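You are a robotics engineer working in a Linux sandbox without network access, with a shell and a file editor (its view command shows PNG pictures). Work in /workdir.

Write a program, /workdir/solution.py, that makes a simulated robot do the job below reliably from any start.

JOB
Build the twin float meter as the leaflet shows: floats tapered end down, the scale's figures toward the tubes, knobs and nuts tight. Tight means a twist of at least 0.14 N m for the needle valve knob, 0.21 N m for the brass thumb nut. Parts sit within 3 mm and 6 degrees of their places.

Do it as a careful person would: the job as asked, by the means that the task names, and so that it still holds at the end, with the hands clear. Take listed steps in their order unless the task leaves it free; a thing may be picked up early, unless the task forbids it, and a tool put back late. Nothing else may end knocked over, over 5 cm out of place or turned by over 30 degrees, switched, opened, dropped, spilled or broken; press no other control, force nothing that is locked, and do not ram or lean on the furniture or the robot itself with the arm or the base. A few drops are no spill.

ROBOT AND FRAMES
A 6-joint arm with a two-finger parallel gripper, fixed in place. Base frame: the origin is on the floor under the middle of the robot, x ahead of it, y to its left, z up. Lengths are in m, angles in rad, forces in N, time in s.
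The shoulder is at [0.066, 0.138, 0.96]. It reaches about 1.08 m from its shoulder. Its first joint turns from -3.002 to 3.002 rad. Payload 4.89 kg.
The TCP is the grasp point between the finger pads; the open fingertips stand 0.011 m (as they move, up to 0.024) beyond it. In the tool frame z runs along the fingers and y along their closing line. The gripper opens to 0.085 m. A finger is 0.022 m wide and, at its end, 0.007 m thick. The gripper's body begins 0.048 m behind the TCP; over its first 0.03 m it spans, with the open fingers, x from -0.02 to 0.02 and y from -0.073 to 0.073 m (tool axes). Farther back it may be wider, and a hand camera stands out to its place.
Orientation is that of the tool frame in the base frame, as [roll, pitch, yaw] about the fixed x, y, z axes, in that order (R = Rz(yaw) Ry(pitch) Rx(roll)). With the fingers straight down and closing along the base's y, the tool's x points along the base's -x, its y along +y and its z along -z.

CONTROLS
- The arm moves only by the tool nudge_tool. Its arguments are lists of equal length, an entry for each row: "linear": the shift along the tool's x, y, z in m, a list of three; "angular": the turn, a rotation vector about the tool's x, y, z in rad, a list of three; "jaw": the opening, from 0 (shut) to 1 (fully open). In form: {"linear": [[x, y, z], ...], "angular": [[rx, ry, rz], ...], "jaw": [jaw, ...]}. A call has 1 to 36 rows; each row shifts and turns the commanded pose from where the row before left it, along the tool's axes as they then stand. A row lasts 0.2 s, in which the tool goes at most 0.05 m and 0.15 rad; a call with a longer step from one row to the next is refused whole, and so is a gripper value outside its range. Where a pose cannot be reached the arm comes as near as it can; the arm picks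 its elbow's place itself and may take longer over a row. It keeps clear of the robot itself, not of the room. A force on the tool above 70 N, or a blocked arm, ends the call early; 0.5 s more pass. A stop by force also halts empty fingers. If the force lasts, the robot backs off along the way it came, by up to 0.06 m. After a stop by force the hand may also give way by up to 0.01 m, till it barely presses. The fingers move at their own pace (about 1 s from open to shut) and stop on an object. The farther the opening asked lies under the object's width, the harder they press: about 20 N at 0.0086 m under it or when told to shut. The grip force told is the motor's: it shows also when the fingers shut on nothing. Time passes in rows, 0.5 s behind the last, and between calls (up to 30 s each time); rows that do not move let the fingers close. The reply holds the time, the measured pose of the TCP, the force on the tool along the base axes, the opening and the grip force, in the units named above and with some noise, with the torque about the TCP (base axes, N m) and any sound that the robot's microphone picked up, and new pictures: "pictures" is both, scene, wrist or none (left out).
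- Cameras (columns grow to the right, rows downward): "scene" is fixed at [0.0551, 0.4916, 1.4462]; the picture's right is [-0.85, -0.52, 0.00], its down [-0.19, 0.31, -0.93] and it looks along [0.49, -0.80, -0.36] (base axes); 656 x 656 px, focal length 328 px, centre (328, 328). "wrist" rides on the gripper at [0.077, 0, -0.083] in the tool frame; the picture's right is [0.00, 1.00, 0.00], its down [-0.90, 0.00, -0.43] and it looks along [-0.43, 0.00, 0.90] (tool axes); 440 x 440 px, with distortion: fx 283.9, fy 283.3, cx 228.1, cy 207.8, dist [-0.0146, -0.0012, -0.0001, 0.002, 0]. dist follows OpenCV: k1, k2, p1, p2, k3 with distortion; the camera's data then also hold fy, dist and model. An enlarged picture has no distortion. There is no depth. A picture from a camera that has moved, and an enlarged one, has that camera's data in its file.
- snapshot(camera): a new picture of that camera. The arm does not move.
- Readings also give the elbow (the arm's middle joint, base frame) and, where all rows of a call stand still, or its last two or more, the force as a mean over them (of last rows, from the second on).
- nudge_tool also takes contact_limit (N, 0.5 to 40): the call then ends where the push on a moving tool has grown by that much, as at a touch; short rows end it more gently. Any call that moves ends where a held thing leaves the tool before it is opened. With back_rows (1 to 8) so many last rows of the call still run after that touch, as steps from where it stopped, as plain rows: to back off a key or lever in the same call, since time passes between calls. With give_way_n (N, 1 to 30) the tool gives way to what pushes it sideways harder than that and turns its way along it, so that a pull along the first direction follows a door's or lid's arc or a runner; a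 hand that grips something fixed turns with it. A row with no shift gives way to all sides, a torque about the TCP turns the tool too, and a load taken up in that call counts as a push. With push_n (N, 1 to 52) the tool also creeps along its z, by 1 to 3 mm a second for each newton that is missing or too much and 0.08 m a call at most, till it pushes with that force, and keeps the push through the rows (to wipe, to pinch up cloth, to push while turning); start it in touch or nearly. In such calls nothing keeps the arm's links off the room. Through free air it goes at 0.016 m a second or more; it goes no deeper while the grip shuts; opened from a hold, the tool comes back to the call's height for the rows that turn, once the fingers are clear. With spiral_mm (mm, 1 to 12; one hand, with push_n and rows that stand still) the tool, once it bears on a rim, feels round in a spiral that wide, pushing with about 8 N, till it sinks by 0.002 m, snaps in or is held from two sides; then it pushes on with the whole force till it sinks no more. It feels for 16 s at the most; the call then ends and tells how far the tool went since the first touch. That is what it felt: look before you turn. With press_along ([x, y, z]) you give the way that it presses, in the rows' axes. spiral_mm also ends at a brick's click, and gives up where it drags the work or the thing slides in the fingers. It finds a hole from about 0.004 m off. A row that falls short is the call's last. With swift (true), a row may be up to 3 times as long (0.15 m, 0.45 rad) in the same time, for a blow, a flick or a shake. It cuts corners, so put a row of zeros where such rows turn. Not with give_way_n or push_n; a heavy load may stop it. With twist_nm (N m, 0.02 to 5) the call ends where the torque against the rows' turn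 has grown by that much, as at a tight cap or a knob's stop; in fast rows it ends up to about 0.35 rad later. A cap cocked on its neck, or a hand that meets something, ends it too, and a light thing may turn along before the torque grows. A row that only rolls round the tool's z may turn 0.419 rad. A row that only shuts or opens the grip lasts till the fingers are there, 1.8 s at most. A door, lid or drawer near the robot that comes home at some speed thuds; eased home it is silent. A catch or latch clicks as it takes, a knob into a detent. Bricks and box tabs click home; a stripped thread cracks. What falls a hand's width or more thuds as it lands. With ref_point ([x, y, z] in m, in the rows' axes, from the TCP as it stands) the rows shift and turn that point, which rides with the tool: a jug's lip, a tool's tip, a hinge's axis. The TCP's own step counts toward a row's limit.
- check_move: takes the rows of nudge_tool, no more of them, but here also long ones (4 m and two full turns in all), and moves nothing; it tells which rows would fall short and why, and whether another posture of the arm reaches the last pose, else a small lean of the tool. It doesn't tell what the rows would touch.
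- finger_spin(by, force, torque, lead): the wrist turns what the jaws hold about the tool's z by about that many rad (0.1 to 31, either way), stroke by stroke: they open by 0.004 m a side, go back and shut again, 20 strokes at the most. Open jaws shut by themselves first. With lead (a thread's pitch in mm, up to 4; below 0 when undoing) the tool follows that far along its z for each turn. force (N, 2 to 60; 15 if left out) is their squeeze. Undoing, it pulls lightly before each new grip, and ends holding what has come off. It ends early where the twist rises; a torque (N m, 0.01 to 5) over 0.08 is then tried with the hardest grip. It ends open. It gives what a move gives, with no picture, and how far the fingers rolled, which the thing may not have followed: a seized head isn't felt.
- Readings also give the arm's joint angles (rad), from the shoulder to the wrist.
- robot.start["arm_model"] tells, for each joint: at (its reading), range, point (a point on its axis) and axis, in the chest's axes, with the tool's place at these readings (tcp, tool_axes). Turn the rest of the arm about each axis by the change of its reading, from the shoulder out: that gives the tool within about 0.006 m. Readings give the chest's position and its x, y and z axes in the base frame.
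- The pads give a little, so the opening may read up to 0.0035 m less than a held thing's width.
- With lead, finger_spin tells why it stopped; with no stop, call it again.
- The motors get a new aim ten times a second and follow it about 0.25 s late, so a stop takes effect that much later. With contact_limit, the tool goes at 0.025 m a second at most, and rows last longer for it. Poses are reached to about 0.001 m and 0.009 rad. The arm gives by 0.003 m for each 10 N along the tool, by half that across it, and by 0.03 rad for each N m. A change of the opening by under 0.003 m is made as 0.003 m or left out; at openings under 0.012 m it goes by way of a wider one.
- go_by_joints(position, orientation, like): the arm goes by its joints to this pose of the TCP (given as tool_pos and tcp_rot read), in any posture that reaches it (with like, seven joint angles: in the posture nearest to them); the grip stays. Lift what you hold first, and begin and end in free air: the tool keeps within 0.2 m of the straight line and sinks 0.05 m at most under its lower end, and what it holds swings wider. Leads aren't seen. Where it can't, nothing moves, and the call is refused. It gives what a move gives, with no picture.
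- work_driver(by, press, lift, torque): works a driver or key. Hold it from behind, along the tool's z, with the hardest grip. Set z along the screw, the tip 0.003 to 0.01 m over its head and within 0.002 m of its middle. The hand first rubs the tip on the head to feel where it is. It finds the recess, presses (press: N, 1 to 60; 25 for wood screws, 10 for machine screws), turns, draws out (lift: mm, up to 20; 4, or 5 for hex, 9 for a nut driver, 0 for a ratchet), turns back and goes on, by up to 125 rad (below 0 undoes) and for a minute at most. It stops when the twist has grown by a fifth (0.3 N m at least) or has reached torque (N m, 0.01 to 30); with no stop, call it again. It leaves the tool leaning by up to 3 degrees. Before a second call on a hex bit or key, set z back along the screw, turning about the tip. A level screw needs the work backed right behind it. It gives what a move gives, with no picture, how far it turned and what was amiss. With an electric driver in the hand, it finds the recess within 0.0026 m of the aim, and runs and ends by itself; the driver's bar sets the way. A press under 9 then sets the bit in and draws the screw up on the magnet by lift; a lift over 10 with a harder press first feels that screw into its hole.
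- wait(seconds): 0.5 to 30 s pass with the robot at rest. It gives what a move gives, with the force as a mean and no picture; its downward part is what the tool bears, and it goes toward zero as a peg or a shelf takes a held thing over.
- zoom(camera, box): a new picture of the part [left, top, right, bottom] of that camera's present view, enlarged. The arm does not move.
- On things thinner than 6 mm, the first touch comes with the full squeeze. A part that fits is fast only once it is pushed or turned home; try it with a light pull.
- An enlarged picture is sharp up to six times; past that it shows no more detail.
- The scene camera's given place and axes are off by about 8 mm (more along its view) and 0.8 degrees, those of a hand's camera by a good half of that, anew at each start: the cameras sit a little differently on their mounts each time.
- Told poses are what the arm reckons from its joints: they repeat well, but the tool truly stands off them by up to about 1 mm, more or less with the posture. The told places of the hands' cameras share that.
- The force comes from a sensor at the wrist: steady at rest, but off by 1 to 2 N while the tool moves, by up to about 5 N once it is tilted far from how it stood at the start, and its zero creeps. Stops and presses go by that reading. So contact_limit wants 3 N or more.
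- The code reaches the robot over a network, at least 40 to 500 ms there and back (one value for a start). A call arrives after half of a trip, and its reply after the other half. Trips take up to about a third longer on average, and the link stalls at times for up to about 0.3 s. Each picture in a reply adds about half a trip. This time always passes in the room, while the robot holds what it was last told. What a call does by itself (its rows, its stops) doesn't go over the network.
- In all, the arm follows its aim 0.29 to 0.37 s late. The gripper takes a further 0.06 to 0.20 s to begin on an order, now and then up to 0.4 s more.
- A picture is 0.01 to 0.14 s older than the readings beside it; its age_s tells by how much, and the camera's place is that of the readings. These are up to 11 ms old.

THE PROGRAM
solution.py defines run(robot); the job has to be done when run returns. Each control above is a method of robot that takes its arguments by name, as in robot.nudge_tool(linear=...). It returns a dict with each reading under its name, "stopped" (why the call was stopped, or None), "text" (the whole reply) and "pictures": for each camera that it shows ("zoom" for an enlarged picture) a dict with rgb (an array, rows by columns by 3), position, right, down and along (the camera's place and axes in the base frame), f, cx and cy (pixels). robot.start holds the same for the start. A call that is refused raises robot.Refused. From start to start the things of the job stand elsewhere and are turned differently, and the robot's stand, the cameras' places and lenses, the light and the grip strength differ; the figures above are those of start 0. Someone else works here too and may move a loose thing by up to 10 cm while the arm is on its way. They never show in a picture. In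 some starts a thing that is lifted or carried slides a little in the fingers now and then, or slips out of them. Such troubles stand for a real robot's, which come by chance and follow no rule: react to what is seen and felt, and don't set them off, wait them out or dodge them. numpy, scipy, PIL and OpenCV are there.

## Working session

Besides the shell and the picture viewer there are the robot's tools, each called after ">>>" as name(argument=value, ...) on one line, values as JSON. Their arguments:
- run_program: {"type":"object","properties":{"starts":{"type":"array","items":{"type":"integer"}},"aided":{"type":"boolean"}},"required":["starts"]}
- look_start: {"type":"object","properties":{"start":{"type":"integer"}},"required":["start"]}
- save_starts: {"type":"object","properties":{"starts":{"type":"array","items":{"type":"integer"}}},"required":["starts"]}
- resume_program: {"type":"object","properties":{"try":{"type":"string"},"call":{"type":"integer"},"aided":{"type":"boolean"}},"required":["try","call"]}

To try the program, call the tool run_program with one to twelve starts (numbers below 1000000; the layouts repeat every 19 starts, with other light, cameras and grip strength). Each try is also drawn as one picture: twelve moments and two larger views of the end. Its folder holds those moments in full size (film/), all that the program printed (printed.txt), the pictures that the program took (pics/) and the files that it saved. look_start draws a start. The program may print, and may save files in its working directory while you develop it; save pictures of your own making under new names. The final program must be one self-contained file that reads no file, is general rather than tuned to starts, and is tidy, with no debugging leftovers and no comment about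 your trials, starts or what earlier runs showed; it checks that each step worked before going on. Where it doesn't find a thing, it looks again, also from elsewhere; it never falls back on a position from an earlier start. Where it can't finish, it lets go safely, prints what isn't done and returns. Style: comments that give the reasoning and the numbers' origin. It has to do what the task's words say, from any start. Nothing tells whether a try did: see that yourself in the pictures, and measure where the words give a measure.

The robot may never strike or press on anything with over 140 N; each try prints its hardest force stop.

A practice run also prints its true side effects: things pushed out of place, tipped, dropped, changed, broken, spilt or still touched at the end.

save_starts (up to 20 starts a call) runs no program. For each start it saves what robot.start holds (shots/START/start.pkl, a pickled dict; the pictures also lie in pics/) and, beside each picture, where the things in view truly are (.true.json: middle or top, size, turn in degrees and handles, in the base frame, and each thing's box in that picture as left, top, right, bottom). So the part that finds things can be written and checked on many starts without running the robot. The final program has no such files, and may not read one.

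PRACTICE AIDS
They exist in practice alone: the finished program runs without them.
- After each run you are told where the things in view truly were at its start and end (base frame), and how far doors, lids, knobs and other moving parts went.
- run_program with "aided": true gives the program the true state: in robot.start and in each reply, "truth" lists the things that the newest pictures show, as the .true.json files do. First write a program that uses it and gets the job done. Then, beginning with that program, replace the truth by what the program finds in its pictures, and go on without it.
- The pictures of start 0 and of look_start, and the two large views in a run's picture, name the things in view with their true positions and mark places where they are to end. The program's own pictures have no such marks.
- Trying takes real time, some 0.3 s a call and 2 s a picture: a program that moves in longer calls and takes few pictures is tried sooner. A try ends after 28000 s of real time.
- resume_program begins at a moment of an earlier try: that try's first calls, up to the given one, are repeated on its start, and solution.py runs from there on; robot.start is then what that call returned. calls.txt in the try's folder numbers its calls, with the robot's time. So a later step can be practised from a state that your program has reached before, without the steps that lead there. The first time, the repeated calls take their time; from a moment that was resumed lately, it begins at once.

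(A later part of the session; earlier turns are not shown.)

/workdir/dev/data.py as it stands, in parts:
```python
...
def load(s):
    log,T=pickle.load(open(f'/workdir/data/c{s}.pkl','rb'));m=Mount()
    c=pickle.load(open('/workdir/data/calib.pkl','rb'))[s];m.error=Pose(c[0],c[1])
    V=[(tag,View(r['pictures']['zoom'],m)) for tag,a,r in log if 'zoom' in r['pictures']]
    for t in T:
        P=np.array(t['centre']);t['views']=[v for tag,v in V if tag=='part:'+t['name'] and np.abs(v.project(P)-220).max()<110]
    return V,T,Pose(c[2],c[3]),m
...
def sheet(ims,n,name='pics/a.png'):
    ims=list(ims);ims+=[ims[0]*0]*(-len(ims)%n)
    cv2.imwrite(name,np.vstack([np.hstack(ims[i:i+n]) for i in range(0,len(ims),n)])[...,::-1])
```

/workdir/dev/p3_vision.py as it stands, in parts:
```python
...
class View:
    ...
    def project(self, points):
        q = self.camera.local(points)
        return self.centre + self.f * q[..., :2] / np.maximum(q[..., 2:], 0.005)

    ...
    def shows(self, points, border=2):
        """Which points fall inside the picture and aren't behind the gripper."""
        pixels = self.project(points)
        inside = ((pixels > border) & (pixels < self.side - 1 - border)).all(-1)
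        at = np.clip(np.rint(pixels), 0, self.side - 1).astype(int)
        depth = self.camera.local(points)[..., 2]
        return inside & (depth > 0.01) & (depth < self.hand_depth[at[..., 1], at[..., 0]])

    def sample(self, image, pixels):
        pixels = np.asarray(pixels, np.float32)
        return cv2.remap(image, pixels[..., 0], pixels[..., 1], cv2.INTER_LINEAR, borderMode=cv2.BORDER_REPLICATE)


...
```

```bash
cd /workdir; cat dev/p6_eyes.py dev/p7_grips.py dev/x_common.py dev/x1.py dev/data.py dev/lib.py dev/build.py dev/mont.py
```

```text
# ------------------------------------------------------------------- looking

class Eyes:
    """Takes the wrist camera to where it sees a thing, and fits the thing to what it shows."""

    def __init__(self, world):
        self.world, self.arm, self.mount = world, world.arm, Mount()
        self.lens = View(world.robot.start["pictures"]["wrist"], self.mount)
        self.seat = self.arm.pose.inverse() @ self.lens.told

    def camera_at(self, pose):
        return pose @ self.seat @ self.mount.error

    def zoom(self, target, span):
        """An enlarged picture, about a span (m) wide at the target, from where the arm stands."""
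        q = self.camera_at(self.arm.pose).local(target)
        side = self.lens.side
        # Beyond six times an enlargement shows no more.
        half = int(np.clip(self.lens.f * span / 2 / q[2], side / 12, side / 2 - 1))
        column, row = np.clip(self.lens.centre + self.lens.f * q[:2] / q[2], half, side - half).astype(int).tolist()
        reply = self.world.robot.zoom(camera="wrist", box=[column - half, row - half, column + half, row + half])
        view = View(reply["pictures"]["zoom"], self.mount)
        view.note_hand(placed(gripper_balls(round(self.arm.gap / MM)), self.arm.pose))
        return view

    def gaze(self, target, azimuth, slant, distance):
        """The tool's pose at which the camera looks at the target from an azimuth, a slant off the vertical."""
        back = np.sin(slant) * heading(azimuth) + np.cos(slant) * EZ
        right = -heading(azimuth + np.pi / 2)
        return Pose(target + distance * back, np.c_[right, np.cross(-back, right), -back]) @ self.seat.inverse()

    def look(self, target, span, azimuth, slant, distance):
        """Looks from the given side, or from the nearest one that the arm can get to."""
        balls, obstacles = self.world.moving_balls(), self.world.obstacles()
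        changes = sorted(itertools.product(np.arange(-2.4, 2.5, 0.3), (0, -0.2, 0.2), (0, 0.04, 0.08, -0.06, 0.14, -0.12)),
                         key=lambda c: abs(c[0]) + 2 * abs(c[1]) + 6 * abs(c[2]))
        for aside, flatter, farther in changes:
            pose = self.gaze(target, azimuth + aside, slant + flatter, distance + farther)
            if self.world.clearance(pose, balls, obstacles) > 20 * MM:
                self.world.travel(pose)
                return self.zoom(target, span)
        raise Trouble("no place to look from")


def find_bench(picture):
    """The middle of the blue bench top in the scene camera's picture, and the azimuth of its front."""
    view, plan = View(picture, Mount()), Plan((0, 0), 1.3, 5 * MM)
    red, green, blue = np.moveaxis(plan.draw(view, view.rgb, BENCH_HEIGHT) + 1, -1, 0)
    count, labels, stats, _ = cv2.connectedComponentsWithStats(
        ((blue > 1.3 * red) & (green > 1.15 * red) & (blue > 40)).astype(np.uint8))
    if count < 2:
        raise Trouble("the bench isn't in the scene picture")
    top = plan.places[labels == 1 + stats[1:, cv2.CC_STAT_AREA].argmax()]
    middle, (wide, deep), degrees = cv2.minAreaRect(top.astype(np.float32))
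    front = np.radians(degrees + 90 * (wide > deep))
    return np.r_[middle, BENCH_HEIGHT], front + np.pi * (heading(front)[:2] @ middle > 0)


# From above, the base is a light block with two dark slots on a dark plate.
BASE_PATTERN = [(-80, 80, -68, 58, -1), (-66, 66, -60, 44, 1)] + [
    (-40, 40, y - 2.5, y + 2.5, -3) for y in (FRONT_SLOT, BACK_SLOT)]


def spot_base(view, near, half, yaws):
    """The bare base as one picture shows it, and the share of its contour that was seen."""
    plan = Plan(near, half, half / 100)
    least = view.rgb.min(2)
    light = np.clip(least / np.percentile(least, 90), 0, 1)
    _, x, y, yaw = plan.find(plan.draw(view, light, BENCH_HEIGHT + BLOCK_TOP * MM, 0.3), BASE_PATTERN, yaws)
    pose, _ = fit([view], BASE, level_pose((x, y, BENCH_HEIGHT), yaw), (5, 4, 4, 3, 3, 2), (0, 0, 0.2, 100, 100, 0))
    return fit([view], BASE, pose, (2, 2, 1.5, 1.5, 1, 1, 1))


def calibrate(mount, sightings):
    """Finds how the camera sits on its mount: the error that makes all (view, base) pairs agree."""
    seen = []
    for view, pose in sightings:
        points = seen_contour(view, BASE, pose).points
        seen.append((view, pose.local(points), view.project(points)))
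    first = sightings[0][1]

    def misses(x):
        mount.error = Pose(x[:3], turn(x[3:6]))
        base = level_pose((x[6], x[7], BENCH_HEIGHT), x[8])
        return np.concatenate([(view.project(base(points)) - pixels).ravel() for view, points, pixels in seen])

    best = least_squares(misses, np.r_[np.zeros(6), first.p[:2], first.yaw], x_scale=0.01).x
    return level_pose((best[6], best[7], BENCH_HEIGHT), best[8]), float(np.sqrt(np.mean(misses(best) ** 2)))


# --------------------------------------------------------------------- grips

ROUND = np.radians(np.arange(0, 360, 10))
ACROSS, ENDWISE = np.radians([0, 180]), np.radians([90, 270])


class Kind:
    """A sort of part. The pads may bear on it across `width`, between the heights of `band` (mm),
    with the tool's x at one of the azimuths round the part's axis."""

    def __init__(self, name, shape, width, band, azimuths=ROUND):
        self.name, self.shape, self.azimuths, self.turned = name, shape, azimuths, azimuths is ROUND
        self.width, self.band = width * MM, np.array(band) * MM


KNOB = Kind("needle valve knob", KNOB_SHAPE, 26, (17.4, 28.7))
WIDE_BUSH = Kind("wide tube bush", bush_shape(16.5), 33, (1.2, 18))
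NARROW_BUSH = Kind("narrow tube bush", bush_shape(13.5), 27, (1.2, 18))
WIDE_TUBE = Kind("wide sight tube", tube_shape(13), 26, (60, 100))
NARROW_TUBE = Kind("narrow sight tube", tube_shape(10), 20, (60, 100))
WIDE_FLOAT = Kind("wide float", float_shape(8.75, 6), 17.5, (6, 22.5))
NARROW_FLOAT = Kind("narrow float", float_shape(6.25, 4), 12.5, (6, 22.5))
WIDE_STOP = Kind("wide float stop", stop_shape(14.5), 29, (9, 19))
NARROW_STOP = Kind("narrow float stop", stop_shape(11.5), 23, (9, 19))
# The plates are held by their edges: at their slots a finger on a face would meet the stops.
SCALE = Kind("scale plate", SCALE_SHAPE, 80, (60, 104), ENDWISE)
GUARD = Kind("splash guard", GUARD_SHAPE, 80, (60, 104), ENDWISE)
HEAD = Kind("head block", HEAD_SHAPE, 34, (0, 16), ACROSS)
NUT = Kind("brass thumb nut", NUT_SHAPE, 28, (5.8, 14))


class Part(Thing):
    def __init__(self, kind, pose=None):
        super().__init__(kind.name, kind.shape, pose)
        self.kind, self.mounted = kind, False


class Grip:
    """How the fingers sit on a part, but for their azimuth round its axis.

    They close square to the axis and lean about that closing line (above zero the camera is on
    top). The axis crosses the fingertips' edge at a height, some way aside of the edge's middle.
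    """

    def __init__(self, kind, lean, height, aside):
        self.kind, self.lean, self.height, self.aside = kind, lean, height, aside
        R = np.diag([1, -1, -1]) @ turn(lean * EY)
        self.tool = Pose(height * EZ - R @ [aside, 0, fingertip(kind.width)], R)
        along = np.arange(0.25 * MM, 36 * MM, 0.5 * MM)
        on_pad = np.abs(aside + along * np.sin(lean)) < 10 * MM
        self.bearing = 0.5 * MM * (on_pad & (height + along > kind.band[0]) & (height + along < kind.band[1])).sum()
        ample = min(0.75 * np.ptp(kind.band), max(0.2 * kind.band[1], 10 * MM))
        self.cost = 2 * lean ** 2 + 3 * max(1 - self.bearing / ample, 0) ** 2 + 0.4 * (aside / (8 * MM)) ** 2
        self.turns = np.array([turn(azimuth * EZ) for azimuth in kind.azimuths])

    def spread(self, balls, part_pose):
        """Where balls that ride with the tool are, for each azimuth."""
        centres = self.tool(balls[:, :3]) @ (part_pose.R @ self.turns).transpose(0, 2, 1) + part_pose.p
        return np.dstack([centres, np.tile(balls[:, 3], (len(self.turns), 1))])

    def slants(self, part_pose):
        """How far the tool leans off the vertical, for each azimuth."""
        return np.arccos(np.clip(-(self.turns @ self.tool.axis) @ part_pose.R[2], -1, 1))


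@functools.lru_cache(None)
def grips_of(kind):
    """All grips that bear on 5 mm of the part or more, the best first."""
    heights = np.arange(max(kind.band[0] - 1.5 * MM, kind.band[1] - 24 * MM), kind.band[1] - 4 * MM, 1.5 * MM)
    grips = [Grip(kind, lean, height, aside * MM) for lean in np.radians(np.arange(-40, 61, 10))
             for height in heights for aside in (0, -4, 4, -7, 7)]
    return sorted((g for g in grips if g.bearing >= 5 * MM), key=lambda g: g.cost)


@functools.lru_cache(None)
def swept_balls(open_mm, shut_mm):
    """The open hand, and its pads where they end up: they reach farther as they close."""
    shut = gripper_balls(shut_mm)
    return np.r_[gripper_balls(open_mm), shut[shut[:, 3] == 0][::3]]


class Stance:
    """The tool at a part, with the opening that the fingers have while they are off it."""

    def __init__(self, cost=np.inf, pose=None, gap=None):
        self.cost, self.pose, self.gap = cost, pose, gap


STANDOFF = 40 * MM


def best_stance(world, grip, part_pose, obstacles, allowed, limit=np.inf):
    """The cheapest way to have a grip on a part at a pose, if one costs less than the limit."""
    best, linkage = Stance(limit), world.arm.linkage
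    width = round(grip.kind.width / MM)
    for room, price in ((11, 0.0), (6, 0.5)):
        gap = min(width + room, 85)
        balls = swept_balls(gap, width)
        fixed = np.where(allowed, price + grip.slants(part_pose) ** 2, np.inf)
        if fixed.min() >= best.cost:
            break
        # A few of the balls give a bound that rules out most azimuths quickly.
        bounds = fixed + obstacles.crowding(grip.spread(balls[::11], part_pose))
        for k in np.argsort(bounds):
            if bounds[k] >= best.cost:
                break
            pose = part_pose @ Pose(R=grip.turns[k]) @ grip.tool
            posture = linkage.solve(pose)
            if posture is None or linkage.solve(pose.shifted(STANDOFF * EZ)) is None:
                continue
            # With the last joint near its middle, the camera is on the robot's side.
            strain = 0.06 * posture[0][5] ** 2
            if bounds[k] + strain < best.cost:
                cost = fixed[k] + strain + obstacles.crowding(np.r_[placed(balls, pose), posture[1]])
                if cost < best.cost:
                    best = Stance(cost, pose, gap * MM)
    return best if best.pose is not None else Stance()


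def plan_move(world, part, start, goal):
    """The cheapest grip that takes a part from one pose to another: (cost, grip, stance, stance) or None."""
    kind, obstacles, grips = part.kind, world.obstacles(part), grips_of(part.kind)
    tips = np.array([(x, s * (kind.width / 2 + y), fingertip(kind.width), 0)
                     for x in (-11 * MM, 0, 11 * MM) for y in (0, 10 * MM) for s in (-1, 1)])
    # The fingertips alone tell what each grip costs at the least, so few have to be tried in full.
    taking, leaving = ((np.array([g.slants(pose) for g in grips]) ** 2
                        + obstacles.crowding(np.array([g.spread(tips, pose) for g in grips]))).min(1)
                       for pose in (start, goal))
    bounds = taking + leaving + [g.cost for g in grips]
    # Only the scale has to keep its face: then the hand's azimuth is the same at both ends.
    choices = np.eye(2, dtype=bool) if kind is SCALE else [True]
    best, limit = None, np.inf
    for k in np.argsort(bounds):
        grip = grips[k]
        if bounds[k] >= limit:
            break
        for allowed in choices:
            leave = best_stance(world, grip, goal, obstacles, allowed, limit - grip.cost - taking[k])
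            if leave.pose is not None:
                take = best_stance(world, grip, start, obstacles, allowed, limit - grip.cost - leave.cost)
                if take.pose is not None:
                    best = (grip.cost + take.cost + leave.cost, grip, take, leave)
                    limit = 0.9 * best[0] - 0.05
    return best
import pickle, time
KINDS={k.name:k for k in (KNOB,WIDE_BUSH,NARROW_BUSH,WIDE_TUBE,NARROW_TUBE,WIDE_FLOAT,NARROW_FLOAT,WIDE_STOP,NARROW_STOP,SCALE,GUARD,HEAD,NUT)}
SEATS=[(KNOB,-34,-45,40.5),(KNOB,34,-45,40.5),(WIDE_BUSH,-22,8,32),(NARROW_BUSH,22,8,32),(WIDE_TUBE,-22,8,40),(NARROW_TUBE,22,8,40),(WIDE_FLOAT,-22,8,132),(NARROW_FLOAT,22,8,132),
 (WIDE_STOP,-22,8,132),(NARROW_STOP,22,8,132),(SCALE,0,34,32),(GUARD,0,-18,32),(HEAD,0,8,152),(NUT,-54,8,168),(NUT,54,8,168)]
LEAFLET=Shape([Box((-330,260),(110+k*20,350),(0,30*k+30)) for k in range(9)]+[Box((-900,900),(330,400),(0,1500))],[])
def things_from_truth(T,base):
    out=[]
    for t in T:
        pose=level_pose([*t['centre'][:2],t['foot_top_z'][0]],np.radians(t['yaw']))
        if t['name'] in KINDS: out.append(Part(KINDS[t['name']],pose));out[-1].tilt=t['tilt']
        elif 'tray' in t['name']: out.append(Thing(t['name'],TUBE_TRAY if 'tube' in t['name'] else FRAME_TRAY,pose))
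    return out+[Thing('leaflet',LEAFLET,base)]
LOG=[]
def say(*a):
    with open('log.txt','a') as f: print(*a,file=f)
class Spy:
    def __init__(s,robot):
        s.r=robot;s.start=robot.start;s.Refused=robot.Refused;s.T={};s.upd(robot.start);s.n=0
    def upd(s,r):
        for t in r.get('truth',[]) or []:
            for k in list(s.T):
                if k[0]==t['name'] and (np.linalg.norm(np.subtract(k[1],t['centre']))<0.02 or not any(w in k[0] for w in('knob','nut'))): del s.T[k]
            s.T[(t['name'],tuple(t['centre']))]=t
        s.last=r.get('truth') or []
    def __getattr__(s,n):
        def call(**k):
            r=getattr(s.r,n)(**k);s.n+=1
            if 'truth' in r: s.upd(r)
            return r
        return call
def setup(robot):
    spy=Spy(robot);w=World(spy);e=Eyes(w)
    c,front=find_bench(robot.start['pictures']['scene'])
    w.things=[Thing('all',Shape([Box((-700,700),(-150,400),(0,200)),Box((-700,700),(50,400),(0,280))],[]),level_pose(c,front+np.pi/2))]
    v=e.look(c+0.05*heading(front),2,front,0.25,0.62)
    P,sup=spot_base(v,c,0.35,front+np.pi/2+np.arange(-.5,.51,.05));front=P.yaw-np.pi/2
    for sx in(-1,1): e.look(P([sx*0.28,-0.03,0]),2,front,0.2,0.5)
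    base=Thing('base',BASE,P);w.things=things_from_truth(spy.T.values(),P)+[base];S=[]
    for az,sl in((0,0.14),(1.3,0.54),(0,0.69),(-1.3,0.54)):
        v=e.look(P([0,-0.008,0.04]),0.19,front+az,sl,0.34);p,sup=spot_base(v,P.p,0.13,P.yaw+np.arange(-.12,.121,.02));S.append((v,p))
    base.pose,rms=calibrate(e.mount,S);say('calib',rms,len(w.things))
    w.things=things_from_truth(spy.T.values(),base.pose)+[base]
    return spy,w,e,base
def mm(v): return np.round(np.asarray(v)/MM,2).tolist()
def save(v,items,name):
    im=cv2.resize(v.rgb,None,fx=2,fy=2,interpolation=cv2.INTER_CUBIC)
    for sh,pose in items:
        for u in v.project(seen_contour(v,sh,pose).points): cv2.circle(im,tuple(np.rint(u*2+0.5).astype(int).tolist()),1,(255,0,255),-1)
    cv2.imwrite(name+'.jpg',im[...,::-1])
def truth_of(spy,part,base):
    c=[t for t in spy.last if t['name']==part.name]
    if not c: return None
    t=min(c,key=lambda t:np.linalg.norm(t['centre']-part.middle))
    return mm(base.pose.local(t['centre'])),'foot',mm(np.array(t['foot_top_z'])-0.74),'yaw',t['yaw'],'tilt',t['tilt'],{k:v for k,v in t.items() if k not in('name','centre','size','yaw','tilt','foot_top_z')}
def pick(w,e,part,goal,tag):
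    arm=w.arm;k=part.kind
    for attempt in range(3):
        cost,grip,take,leave=plan_move(w,part,part.pose,goal)
        top=part.pose.p[2]+k.shape.high[2]
        hover=take.pose.shifted((k.shape.high[2]-grip.height+0.025)*EZ)
        arm.jaw=take.gap/FULL_GAP;w.travel(hover)
        v=e.zoom(part.middle,k.shape.size+0.02);old=part.pose
        part.pose,sup=fit([v],k.shape,old,(4,3,2,2,1.5,1,1,.8),(0,0,1e3,1e4,1e4,1 if k.turned else 0),[(t.shape,t.pose) for t in w.standing(part) if t.name!='leaflet'])
        say(tag,'pre',mm(part.pose.p-old.p),round(sup,2),'lean',round(np.degrees(grip.lean)),'h',mm(grip.height),'dx',mm(grip.aside))
        t=[t for t in w.robot.last if t['name']==k.name];t=min(t,key=lambda t:np.linalg.norm(t['centre']-part.middle)) if t else None
        if t is None or np.linalg.norm((t['centre']-part.middle)[:2])>0.004:
            say('MOVED?',t);e.look(part.middle,1,0.75*np.pi,0.2,0.4)
            t=min([t for t in w.robot.last if t['name']==k.name],key=lambda t:np.linalg.norm(t['centre']-part.middle));say(t)
            part.pose=level_pose([*t['centre'][:2],t['foot_top_z'][0]],np.radians(t['yaw']));continue
        break
    rel=old.inverse()@take.pose;at=part.pose@rel if not k.turned else take.pose.shifted(part.pose.p-old.p)
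    arm.settle(at.shifted((hover.p[2]-at.p[2])*EZ));arm.line(at,0.01,contact_limit=6);say('down',arm.stopped,mm(arm.pose.p-at.p),arm.force)
    arm.settle(at);arm.set_gap(0);say('shut',mm(arm.gap),arm.reply['grip_force'],arm.force,arm.reply['text'].count('sound'))
    w.held,w.in_hand=part,arm.pose.inverse()@part.pose
    arm.shift(0.04*EZ,0.01);say('lift',arm.stopped,mm(arm.gap),arm.force)
    inhand(w,e,tag+'_lift')
    return grip,goal.inverse()@leave.pose,leave
def inhand(w,e,tag):
    arm,part=w.arm,w.held;old=arm.pose@w.in_hand;k=part.kind
    v=e.zoom(old(k.shape.middle),k.shape.size+0.006)
    part.pose,sup=fit([v],k.shape,old,(2,2,1.5,1,1,.8,.6),(.2,.2,.2,.2,.2,1 if k.turned else .2))
    new=arm.pose.inverse()@part.pose
    say(tag,'inhand',mm(new.p-w.in_hand.p),np.degrees(turn_vector(new.R@w.in_hand.R.T)).round(2),round(sup,2),'y',mm(new.p[1]),'gap',mm(arm.gap))
    save(v,[(k.shape,part.pose)],tag);pickle.dump((v.rgb,v.f,v.centre,v.camera.p,v.camera.R,arm.pose.p,arm.pose.R,arm.gap,part.pose.p,part.pose.R,k.name),open(tag+'.pkl','wb'))
    return new
BASES=[[0.597, -0.478], [0.596, -0.335], [0.527, -0.336], [0.527, -0.336], [0.738, -0.407], [0.597, -0.264], [0.669, -0.477], [0.562, -0.441], [0.285, -0.66], [0.669, -0.406], [0.597, -0.406], [0.597, -0.477], [0.739, -0.407], [0.632, -0.443], [0.668, -0.336], [0.633, -0.443], [0.563, -0.372], [0.632, -0.301], [0.562, -0.441]]
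def layout(base): return int(np.argmin(np.linalg.norm(np.array(BASES)-base.pose.p[:2],axis=1)))
def run(robot):
  spy,w,e,base=setup(robot);arm=w.arm;L=layout(base)
  steps={16:[0],18:[2,3,4,5,6,7,8,9,10,11,12,13],13:[1,2,3,4,5,6,7,8,9,10,11,12,14]}[L]
  for n in steps:
    kind,x,y,z=SEATS[n];tag=f'{n:02d}';say('=====',kind.name)
    part=[t for t in w.things if getattr(t,'kind',0) is kind and t.tilt<3][0]
    if kind is KNOB: z=46.5
    goal=base.pose@Pose(np.array([x,y,z])*MM)
    grip,rel,leave=pick(w,e,part,goal,tag)
    up={HEAD:0.032,NUT:0.016,KNOB:0.003}.get(kind,0.010)
    w.travel(leave.pose.shifted((up+0.012)*EZ));ih=inhand(w,e,tag+'_hover')
    def lookbase():
        v=e.zoom(base.pose([0,-0.01,0.04]),0.2);bp,sup=fit([v],BASE,base.pose,(2,1.5,1,1,.8),(0,0,1e3,1e4,1e4,0),[(t.shape,t.pose) for t in w.things if t is part or getattr(t,'mounted',0)]);say('   base',mm(bp.p-base.pose.p),round(np.degrees(bp.yaw-base.pose.yaw),2),round(sup,2));save(v,[(BASE,bp)],tag+'_base');return bp
    goal=lookbase()@Pose(np.array([x,y,z])*MM)
    if kind.turned:
        P=leave.pose@ih;at=leave.pose.shifted(goal.p-P.p)
    else:
        g2=min((goal,goal@level_pose((0,0,0),np.pi)),key=lambda g:np.abs(g.R-(leave.pose@ih).R).max());at=g2@ih.inverse()
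    def st(tag): say(tag,(arm.stopped or '')[:60],mm(arm.pose.p-at.p),'F',arm.force.round(1),'T',arm.torque.round(3),'roll',round(arm.linkage.roll(arm.pose),3),'gap',mm(arm.gap),arm.reply['grip_force'],'t',arm.reply['clock'],[l for l in arm.reply['text'].split('\n') if 'sound' in l or 'click' in l or 'thud' in l])
    arm.settle(at.shifted((up+0.003)*EZ));st('above')
    fl='float'==kind.name[-5:]
    arm.line(at.shifted((0 if fl else -0.005)*EZ),0.003,contact_limit=5);st('touch')
    v=e.zoom(arm.pose(ih.p),0.06);save(v,[],tag+'_touch');say('  ',truth_of(spy,part,base))
    if kind in(KNOB,NUT):
        R0=arm.pose.R;p0=np.r_[at.p[:2],arm.pose.p[2]];h=0.3 if kind is KNOB else 1.2;k=2 if kind is KNOB else 6
        arm.line(Pose(p0,R0@turn(h*EZ)));st('first');part.pose=arm.pose@ih
        if L==16: arm.set_gap(leave.gap);arm.shift(-0.004*EZ)
        g=(kind.width+0.007)/FULL_GAP
        for i in range(32 if kind is KNOB else 30):
            J=[g,g]+[g]*k+[g,0]+[0]*k+[0,0];A=[0,0]+[-2*h/k]*k+[0,0]+[2*h/k]*k+[0,0];N=3 if kind is KNOB else 1
            arm.note(spy.nudge_tool(linear=[[0,0,0]]*len(J)*N,angular=[[0,0,a] for a in A]*N,jaw=J*N,twist_nm=0.25));st('stroke');stop=arm.stopped
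            if stop: say(arm.reply['text'])
            v=e.zoom(part.middle,0.06);tr=truth_of(spy,part,base);say('  ',tr)
            if stop or abs(arm.torque[2])>0.1: break
            if tr and i%2==1:
                dz=tr[2][0]*MM+0.74-part.pose.p[2]
                if abs(dz)>0.0009: arm.set_gap(leave.gap);arm.shift(dz*EZ);part.pose=part.pose.shifted(dz*EZ)
        save(v,[],tag+'_tight')
    elif not fl:
        for q in range(3):
            arm.shift(-0.002*EZ,0.001,rest=3);st('push')
            if arm.force[2]>12: break
        v=e.zoom(arm.pose(ih.p),0.06);say('  ',truth_of(spy,part,base))
        arm.shift(arm.force[2]*0.0003*EZ);st('ease')
    part.pose=arm.pose@ih
    arm.set_gap(leave.gap);st('open');w.held=None;part.mounted=True
    arm.shift(0.04*EZ);st('away');v=e.zoom(part.middle,0.12);save(v,[],tag+'_end');tr=truth_of(spy,part,base);say('  END',tr)
    if tr: part.pose=Pose(np.r_[goal.p[:2],0.74+tr[2][0]*MM],goal.R)
    if n==2 and tr:
        d=tr[2][0]-32
        for j in (3,4,5,6,7,8,9,12,13,14): SEATS[j]=SEATS[j][:3]+(SEATS[j][3]+d,)
  for az in(0,1,-1):
    v=e.look(base.pose([0,0,0.1]),0.25,base.pose.yaw-np.pi/2+az,0.8,0.38);save(v,[],f'final{az}')
  for t in spy.last: say(t['name'],mm(base.pose.local(t['centre'])),t['foot_top_z'],t['tilt'])
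import pickle
def load(s):
    log,T=pickle.load(open(f'/workdir/data/c{s}.pkl','rb'));m=Mount()
    c=pickle.load(open('/workdir/data/calib.pkl','rb'))[s];m.error=Pose(c[0],c[1])
    V=[(tag,View(r['pictures']['zoom'],m)) for tag,a,r in log if 'zoom' in r['pictures']]
    for t in T:
        P=np.array(t['centre']);t['views']=[v for tag,v in V if tag=='part:'+t['name'] and np.abs(v.project(P)-220).max()<110]
    return V,T,Pose(c[2],c[3]),m
def draw(v,items,k=1,crop=None):
    im=cv2.resize(v.rgb,None,fx=k,fy=k,interpolation=cv2.INTER_CUBIC)
    for pts in items:
        for u in v.project(pts): cv2.circle(im,tuple(np.rint((u+0.5)*k-0.5).astype(int).tolist()),1 if k>1 else 0,(255,0,255),-1)
    if crop is not None:
        u=(v.project(crop[0])*k).astype(int);h=crop[1];im=cv2.copyMakeBorder(im,h,h,h,h,0)[u[1]:u[1]+2*h,u[0]:u[0]+2*h]
    return im
def sheet(ims,n,name='pics/a.png'):
    ims=list(ims);ims+=[ims[0]*0]*(-len(ims)%n)
    cv2.imwrite(name,np.vstack([np.hstack(ims[i:i+n]) for i in range(0,len(ims),n)])[...,::-1])
import glob,pickle,sys,time
for _p in sorted(glob.glob('/workdir/dev/p[0-9]_*.py')): exec(compile(open(_p).read(),_p,'exec'))
exec(open('/workdir/dev/data.py').read())
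import sys,glob
parts=sorted(glob.glob('/workdir/dev/p[0-9]_*.py'))
extra=[a for a in sys.argv[1:]]
src=''.join(open(p).read() for p in parts)+''.join('\n\n'+open(e).read() for e in extra)
open('/workdir/solution.py','w').write(src)
compile(src,'solution.py','exec');print(len(src.splitlines()),'lines')
import sys
from PIL import Image, ImageDraw
out=sys.argv[1];n=int(sys.argv[2]);fs=sys.argv[3:]
ims=[Image.open(f).convert('RGB') for f in fs]
w=max(i.width for i in ims);h=max(i.height for i in ims)
W=Image.new('RGB',(w*n,h*((len(ims)+n-1)//n)))
for i,im in enumerate(ims):
    W.paste(im,((i%n)*w,(i//n)*h)); ImageDraw.Draw(W).text(((i%n)*w+3,(i//n)*h+3),fs[i].split('/')[-1],fill=(255,0,255))
W.save(out)
```

View /workdir/start0/pics/000_scene.png

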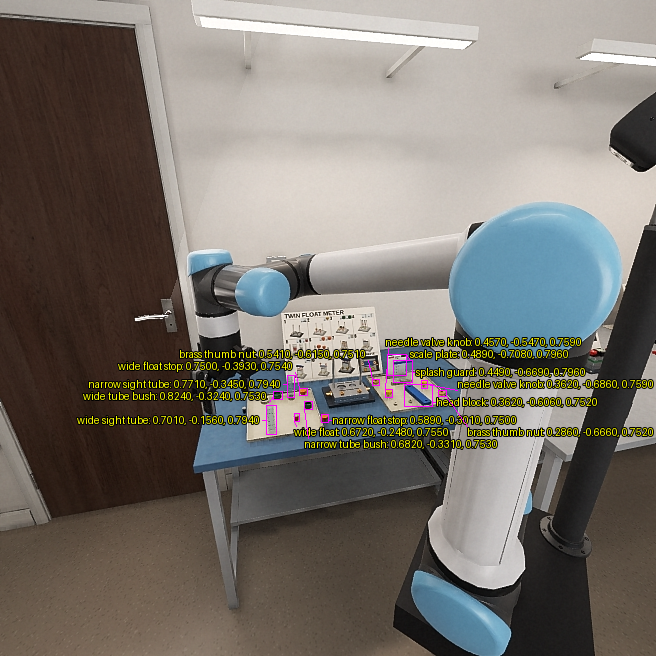

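```bash
cd /workdir; cat dev/collect.py; cat > dev/t10.py <<'E'
exec(open('dev/lib.py').read())
ims=[]
for s in (2,3,10):
    V,T,P,m=load(s)
    print([t for t,v in V])
    ims+=[v.rgb for t,v in V if t in('over','overz')]
print(len(ims),[i.shape for i in ims])
sheet(ims[:12],4)
E
python3 dev/t10.py
```

```text
import numpy as np, cv2, json, pickle, time
from scipy.spatial.transform import Rotation as Rot
def rpy2R(a): return Rot.from_euler('xyz',a).as_matrix()
def R2rpy(R): return Rot.from_matrix(R).as_euler('xyz')
def Rv(v): return Rot.from_rotvec(v).as_matrix()
def unit(v):
    v=np.array(v,float); return v/np.linalg.norm(v)
def down(yaw,tilt=0.0):
    # tool x points along azimuth yaw; tilt>0 leans the fingers toward -x
    x=np.array([np.cos(yaw),np.sin(yaw),0]);z=np.array([0,0,-1.]);y=np.cross(z,x)
    return np.c_[x,y,z]@Rv([0,-tilt,0])
CAMP=np.array([0.077,0,-0.083]);CAMA=unit([-0.43,0,0.9])
class Arm:
    def __init__(s,robot):
        s.r=robot;s.last=robot.start;s.jaw=1.0;s.sync()
    def sync(s):
        s.p=np.array(s.last['tool_pos']);s.R=rpy2R(s.last['tcp_rot'])
    def rows(s,p,R,step=0.045,ang=0.14):
        rv=Rot.from_matrix(s.R.T@R).as_rotvec()
        n=int(max(1,np.ceil(np.linalg.norm(p-s.p)/step),np.ceil(np.linalg.norm(rv)/ang)))
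        L=[];A=[];Rc=s.R.copy()
        for i in range(n):
            L.append((Rc.T@(p-s.p)/n).tolist());A.append((rv/n).tolist());Rc=Rc@Rv(rv/n)
        return L,A
    def go(s,p=None,R=None,jaw=None,step=0.045,ang=0.14,hold=0,**kw):
        p=s.p if p is None else np.array(p,float);R=s.R if R is None else R
        if jaw is not None:s.jaw=jaw
        L,A=s.rows(p,R,step,ang)
        L+=[[0,0,0]]*hold;A+=[[0,0,0]]*hold
        for i in range(0,len(L),36):
            s.last=s.r.nudge_tool(linear=L[i:i+36],angular=A[i:i+36],jaw=[s.jaw]*len(L[i:i+36]),**kw)
            if s.last['stopped']:
                print('STOP',s.last['stopped']);s.sync();return s.last
        s.p=p;s.R=R
        return s.last
    def lookat(s,t,yaw,tilt,d,**kw):
        R=down(yaw,tilt);c=np.array(t)-d*(R@CAMA)
        return s.go(c-R@CAMP,R,**kw)
def proj(pic,P):
    d=np.atleast_2d(P)-pic['position'];z=d@pic['along']
    return np.c_[pic['cx']+pic['f']*(d@pic['right'])/z,pic['cy']+pic['f']*(d@pic['down'])/z]
def wristcam(a):
    R=rpy2R(a.last['tcp_rot']);p=np.array(a.last['tool_pos'])
    return dict(position=p+R@CAMP,right=R@[0,1,0],down=R@unit([-.9,0,-.43]),along=R@CAMA,f=283.9,cx=228.1,cy=207.8)
def zoomat(a,P,size):
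    c=wristcam(a);u=proj(c,P)[0];z=(np.array(P)-c['position'])@c['along'];h=max(37,size*283.9/z/2)
    h=min(h,219);u=np.clip(u,h,440-h)
    return a.r.zoom(camera='wrist',box=[int(u[0]-h),int(u[1]-h),int(u[0]-h)+int(2*h),int(u[1]-h)+int(2*h)])
def bench(pic):
    X,Y=np.meshgrid(np.arange(-1.3,1.3,0.005),np.arange(-1.3,1.3,0.005))
    P=np.c_[X.ravel(),Y.ravel(),np.full(X.size,0.74)]
    uv=proj(pic,P);uv[(P-pic['position'])@pic['along']<0.05]=-10
    uv=uv.reshape(*X.shape,2).astype('f4')-0.5
    f=cv2.remap(pic['rgb'],uv[...,0],uv[...,1],cv2.INTER_LINEAR).astype(float)+1
    m=(f[...,2]/f[...,0]>1.3)&(f[...,1]/f[...,0]>1.15)&(f[...,2]>40)
    n,lab,st,cen=cv2.connectedComponentsWithStats(m.astype('u1'))
    k=1+np.argmax(st[1:,4]);rect=cv2.minAreaRect(np.argwhere(lab==k)[:,::-1])
    c=np.array(rect[0])*0.005-1.3
    an=np.radians(rect[2]+(90 if rect[1][0]>rect[1][1] else 0))
    if np.array([np.cos(an),np.sin(an)])@c>0: an+=np.pi
    return np.r_[c,0.74],an
def run(robot):
    a=Arm(robot);T={};log=[]
    def upd(r):
        for t in r.get('truth',[]):
            for k in list(T):
                if k[0]==t['name'] and (np.linalg.norm(np.subtract(k[1],t['centre']))<0.02 or not any(w in k[0] for w in('knob','nut'))): del T[k]
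            T[(t['name'],tuple(t['centre']))]=t
    def rec(tag,r):
        upd(r);log.append((tag,{k:v for k,v in a.last.items() if k!='pictures'},r))
    def get(n): return [t for k,t in T.items() if n in k[0]]
    upd(robot.start)
    c,yaw=bench(robot.start['pictures']['scene']);F=np.array([np.cos(yaw),np.sin(yaw),0])
    a.go([a.p[0],a.p[1],1.2])
    rec('over',a.lookat(c+0.05*F,yaw,-0.15,0.68,hold=2,pictures='wrist'))
    rec('overz',zoomat(a,c+0.06*F,0.5))
    b=get('base')
    B=np.array(b[0]['centre']) if b else c+0.06*F
    B[2]=0.778
    if b: yaw=np.radians(b[0]['yaw']-90)
    F=np.array([np.cos(yaw),np.sin(yaw),0]);X=np.array([-F[1],F[0],0])
    for dy,tl,d in((0,-0.3,0.33),(1.3,0.1,0.34),(0,0.25,0.34),(-1.3,0.1,0.34)):
        a.lookat(B,yaw+dy,tl,d,hold=3)
        rec('base',zoomat(a,B,0.19))
    for sx in(-1,1):
        C=B+sx*0.28*X+0.01*F;C[2]=0.74
        a.lookat(C,yaw,-0.35,0.5,hold=3)
        rec('top',zoomat(a,C,0.5))
        for dy in(-0.6,0.6):
            a.lookat(C,yaw+dy,0.1,0.56,hold=3)
            for u in(0,1):
                for v in(0,1):
                    rec('obl',robot.zoom(camera='wrist',box=[98+u*124,84+v*104,98+u*124+136,84+v*104+136]))
    parts=[t for t in T.values() if not any(w in t['name'] for w in('tray','base','leaf'))]
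    parts.sort(key=lambda t:-np.dot(t['centre'],X))
    for dy,tl,d in((0.7,0.1,0.39),(-0.7,-0.1,0.34)):
        for t in parts:
            P=np.array(t['centre'])
            a.lookat(P,yaw+dy,tl,d,hold=2)
            rec('part:'+t['name'],zoomat(a,P,max(t['size'])*1.2+0.03))
        parts=parts[::-1]
    f=open('table.txt','w')
    for t in sorted(T.values(),key=lambda t:t['name']):
        d=np.array(t['centre'])-B
        print(f"{t['name']:20s} {d@X:6.3f} {-d@F:6.3f} {t['centre'][2]} yaw {(t['yaw']-np.degrees(yaw)-90+180)%360-180:5.0f} tilt {t['tilt']}",file=f)
    f.close()
    pickle.dump((log,list(T.values())),open('log1.pkl','wb'))
['overz', 'base', 'base', 'base', 'base', 'top', 'obl', 'obl', 'obl', 'obl', 'obl', 'obl', 'obl', 'obl', 'top', 'obl', 'obl', 'obl', 'obl', 'obl', 'obl', 'obl', 'obl', 'part:needle valve knob', 'part:brass thumb nut', 'part:scale plate', 'part:splash guard', 'part:brass thumb nut', 'part:head block', 'part:needle valve knob', 'part:wide float stop', 'part:narrow float', 'part:wide tube bush', 'part:wide float', 'part:narrow sight tube', 'part:narrow float stop', 'part:narrow tube bush', 'part:wide sight tube', 'part:wide sight tube', 'part:narrow tube bush', 'part:narrow float stop', 'part:narrow sight tube', 'part:wide float', 'part:wide tube bush', 'part:narrow float', 'part:wide float stop', 'part:needle valve knob', 'part:head block', 'part:brass thumb nut', 'part:splash guard', 'part:scale plate', 'part:brass thumb nut', 'part:needle valve knob']
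['overz', 'base', 'base', 'base', 'base', 'top', 'obl', 'obl', 'obl', 'obl', 'obl', 'obl', 'obl', 'obl', 'top', 'obl', 'obl', 'obl', 'obl', 'obl', 'obl', 'obl', 'obl', 'part:needle valve knob', 'part:brass thumb nut', 'part:scale plate', 'part:splash guard', 'part:head block', 'part:needle valve knob', 'part:brass thumb nut', 'part:wide tube bush', 'part:wide float stop', 'part:wide sight tube', 'part:narrow sight tube', 'part:narrow tube bush', 'part:wide float', 'part:narrow float', 'part:narrow float stop', 'part:narrow float stop', 'part:narrow float', 'part:wide float', 'part:narrow tube bush', 'part:narrow sight tube', 'part:wide sight tube', 'part:wide float stop', 'part:wide tube bush', 'part:brass thumb nut', 'part:needle valve knob', 'part:head block', 'part:splash guard', 'part:scale plate', 'part:brass thumb nut', 'part:needle valve knob']
['overz', 'base', 'base', 'base', 'base', 'top', 'obl', 'obl', 'obl', 'obl', 'obl', 'obl', 'obl', 'obl', 'top', 'obl', 'obl', 'obl', 'obl', 'obl', 'obl', 'obl', 'obl', 'part:needle valve knob', 'part:needle valve knob', 'part:brass thumb nut', 'part:head block', 'part:scale plate', 'part:splash guard', 'part:brass thumb nut', 'part:narrow float', 'part:wide sight tube', 'part:wide float', 'part:wide tube bush', 'part:narrow sight tube', 'part:narrow tube bush', 'part:wide float stop', 'part:narrow float stop', 'part:narrow float stop', 'part:wide float stop', 'part:narrow tube bush', 'part:narrow sight tube', 'part:wide tube bush', 'part:wide float', 'part:wide sight tube', 'part:narrow float', 'part:brass thumb nut', 'part:splash guard', 'part:scale plate', 'part:head block', 'part:brass thumb nut', 'part:needle valve knob', 'part:needle valve knob']
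3 [(440, 440, 3), (440, 440, 3), (440, 440, 3)]
```

```bash
cd /workdir; cat > dev/t10.py <<'E'
exec(open('dev/lib.py').read())
ims=[]
for s in (2,3):
    V,T,P,m=load(s)
    ims+=[v.rgb for t,v in V if t in('top',)]
    o=[v.rgb for t,v in V if t in('obl',)]
    ims+=[o[0],o[3]]
sheet(ims,4)
E
python3 dev/t10.py
```

```text
(no output)
```

View /workdir/pics/a.png

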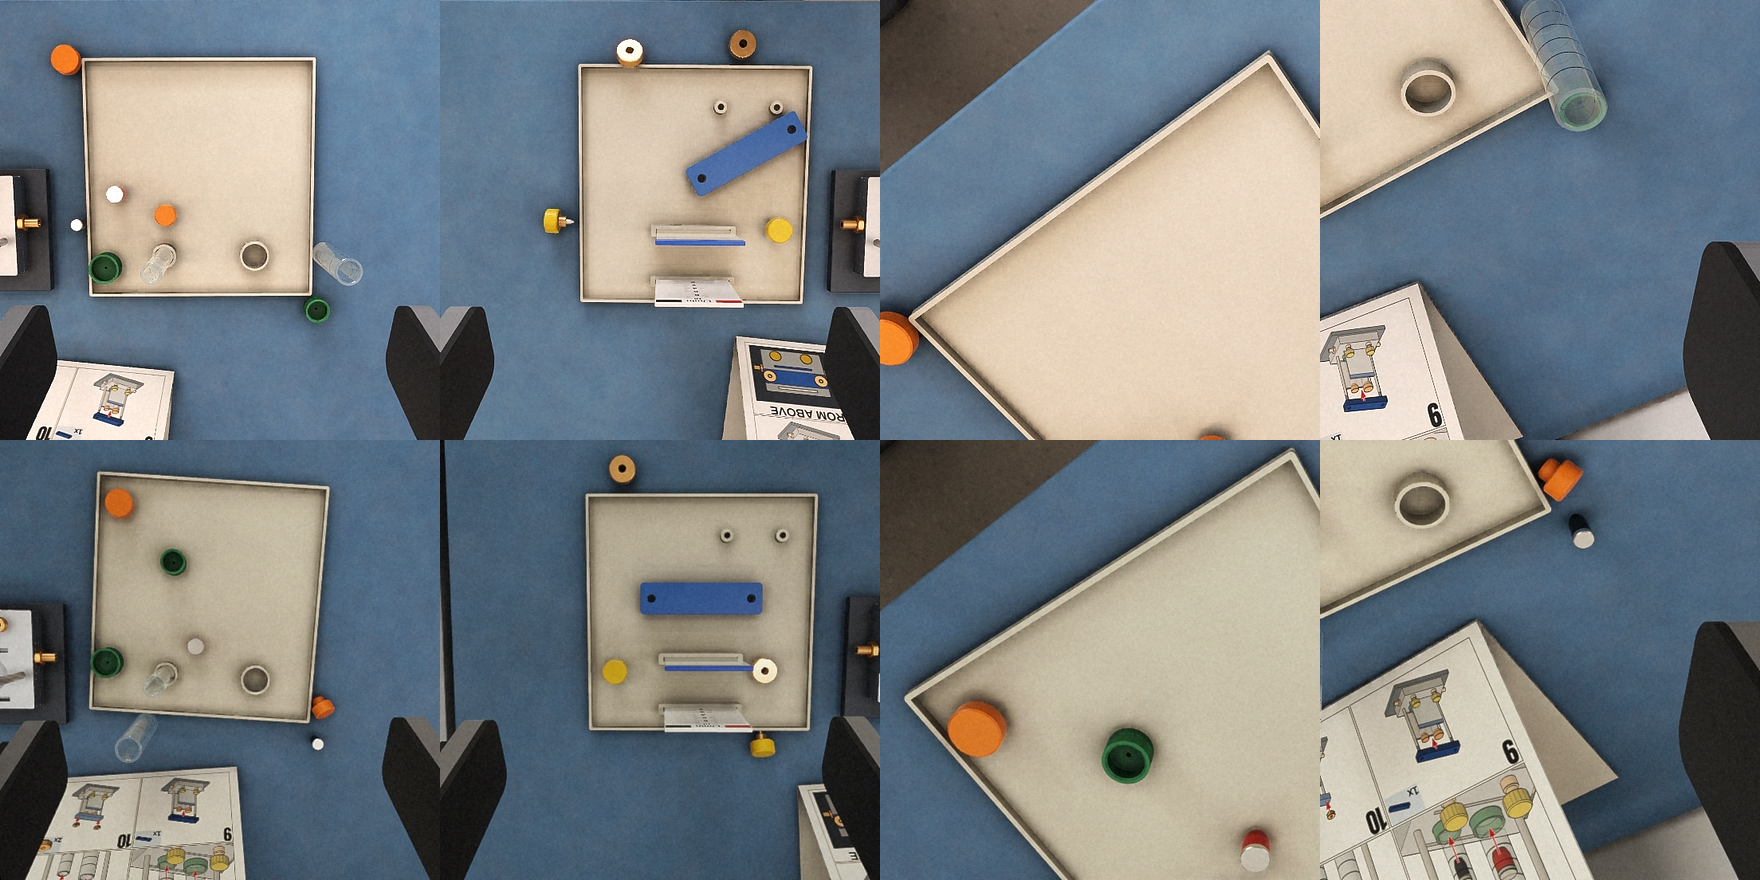

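```bash
cd /workdir; cat > dev/t10.py <<'E'
exec(open('dev/lib.py').read())
for s in range(19):
    V,T,P,m=load(s)
    out=[]
    for t,v in V:
        f=v.rgb.reshape(-1,3).astype(float)+1
        b=(f[:,2]>1.3*f[:,0])&(f[:,1]>1.15*f[:,0])&(f[:,2]>40)
        if b.mean()>0.2: out.append(np.median(f[b],0))
    out=np.array(out)
    tr=[t for t in T if 'tray' in t['name']][0]
    v=[v for t,v in V if t=='top']
    cols=[]
    for t in T:
        if 'tray' in t['name']:
            pts=np.array(t['centre'])+np.c_[np.random.uniform(-.08,.08,(200,2)),np.zeros(200)]
            for w in v:
                if w.shows(pts).all(): cols.append(np.median(w.sample(w.rgb,w.project(pts)[None])[0],0))
    print(s,np.median(out,0),out.std(0).round(1),'tray',cols)
print(T[0].keys()); print([ (t['name'],t['size']) for t in T if 'leaf' in t['name']])
V,T,P,m=load(7)
for t in T: print(t['name'],t['tilt'],t['yaw'],t['size'],{k:t[k] for k in t if k not in('name','tilt','yaw','size','views','centre','foot_top_z')})
E
python3 dev/t10.py
```

```text
0 [ 80.  103.  132.5] [ 7.7  8.8 11.3] tray [array([201., 188., 172.]), array([168. , 154.5, 150. ])]
1 [ 79.5 102.5 127.5] [ 8.7 10.5 12.8] tray [array([194., 181., 161.]), array([187. , 173. , 156.5])]
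2 [ 85. 107. 129.] [ 9.7 12.2 15.3] tray [array([230., 210., 186.]), array([202. , 179.5, 162. ])]
3 [ 73.   96.  116.5] [ 8.9 10.7 14. ] tray [array([187., 176., 153.]), array([148. , 138.5, 129. ])]
4 [ 79.  100.  121.5] [ 9.6  9.  11.7] tray [array([205., 187., 159.]), array([151.5, 137.5, 132. ])]
5 [ 69.  91. 111.] [ 6.8  9.1 12.5] tray [array([176., 165., 143.]), array([144. , 134. , 121.5])]
6 [ 89. 111. 129.] [6.3 5.9 6.4] tray [array([204., 192., 167.]), array([84.5, 81. , 70.5])]
7 [ 69.  90. 110.] [ 6.7  9.2 12.4] tray [array([153. , 138. , 118.5]), array([169., 157., 139.])]
8 [ 81.  109.5 139.5] [ 6.7  7.7 11.4] tray [array([206., 199., 181.]), array([144.5, 139.5, 153.5])]
9 [ 72.5  99.  116. ] [ 9.2 11.9 16.4] tray [array([187., 175., 147.]), array([154.5, 153. , 143. ])]
10 [ 86.5 114.  141. ] [ 7.2  9.  11.9] tray [array([197., 188., 171.]), array([207.5, 196. , 185. ])]
11 [ 69.  92. 114.] [ 7.7  8.4 10.7] tray [array([175., 165., 144.]), array([170.5, 158. , 141. ])]
12 [ 80. 106. 128.] [6.  5.6 7.2] tray [array([205.5, 194. , 167. ]), array([ 86. ,  96. , 114.5])]
13 [ 81.5 105.5 126.5] [ 9.6 11.9 15.5] tray [array([192., 179., 154.]), array([173. , 159. , 159.5])]
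14 [ 80.  103.5 120.5] [7.9 7.3 9.5] tray [array([189. , 176.5, 148. ]), array([183. , 169. , 148.5])]
15 [ 80.5 109.  129.5] [ 9.7 13.5 17.1] tray [array([191., 185., 157.]), array([194., 187., 168.])]
16 [ 74.5  94.5 113. ] [ 8.1  9.5 11.6] tray [array([184., 167., 143.]), array([165. , 148.5, 130. ])]
17 [ 76. 103. 127.] [5.3 6.9 8.9] tray [array([200., 194., 175.]), array([171.5, 164. , 158. ])]
18 [ 74.  98. 125.] [6.1 6.8 8.7] tray [array([172., 161., 145.]), array([153.5, 143. , 138. ])]
dict_keys(['name', 'centre', 'size', 'yaw', 'tilt', 'foot_top_z', 'views'])
[]
tube parts tray 0 -135.0 [0.25, 0.26, 0.016] {}
float meter base 0 -135.0 [0.18, 0.136, 0.184] {}
wide tube bush 0 112.0 [0.033, 0.033, 0.018] {}
wide sight tube 0 -171.0 [0.026, 0.026, 0.1] {}
wide float 0 -160.0 [0.018, 0.018, 0.023] {}
wide float stop 0 -62.0 [0.029, 0.029, 0.02] {}
narrow tube bush 0 71.0 [0.027, 0.027, 0.018] {}
narrow sight tube 0 -135.0 [0.02, 0.02, 0.1] {}
narrow float 0 133.0 [0.013, 0.013, 0.023] {}
narrow float stop 0 37.0 [0.023, 0.023, 0.02] {}
scale plate 0 -136.0 [0.08, 0.004, 0.104] {}
splash guard 0 -136.0 [0.08, 0.004, 0.104] {}
head block 0 -63.0 [0.132, 0.034, 0.016] {}
needle valve knob 56 61.0 [0.026, 0.026, 0.03] {}
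brass thumb nut 26 142.0 [0.028, 0.028, 0.015] {}
needle valve knob 0 51.0 [0.026, 0.026, 0.03] {}
brass thumb nut 7 73.0 [0.028, 0.028, 0.015] {}
frame parts tray 0 -136.0 [0.25, 0.26, 0.02] {}
```

```bash
cd /workdir; cat > dev/t11.py <<'E'
exec(open('dev/lib.py').read())
ims=[]
for s in (0,3,6,9,12,15):
    V,T,P,m=load(s)
    ims+=[v.rgb for t,v in V if t in('overz',)]
    log,T=pickle.load(open(f'/workdir/data/c{s}.pkl','rb'))
    ims+=[log[0][2]['pictures']['wrist']['rgb']]
sheet(ims,4)
E
python3 dev/t11.py
```

```text
(no output)
```

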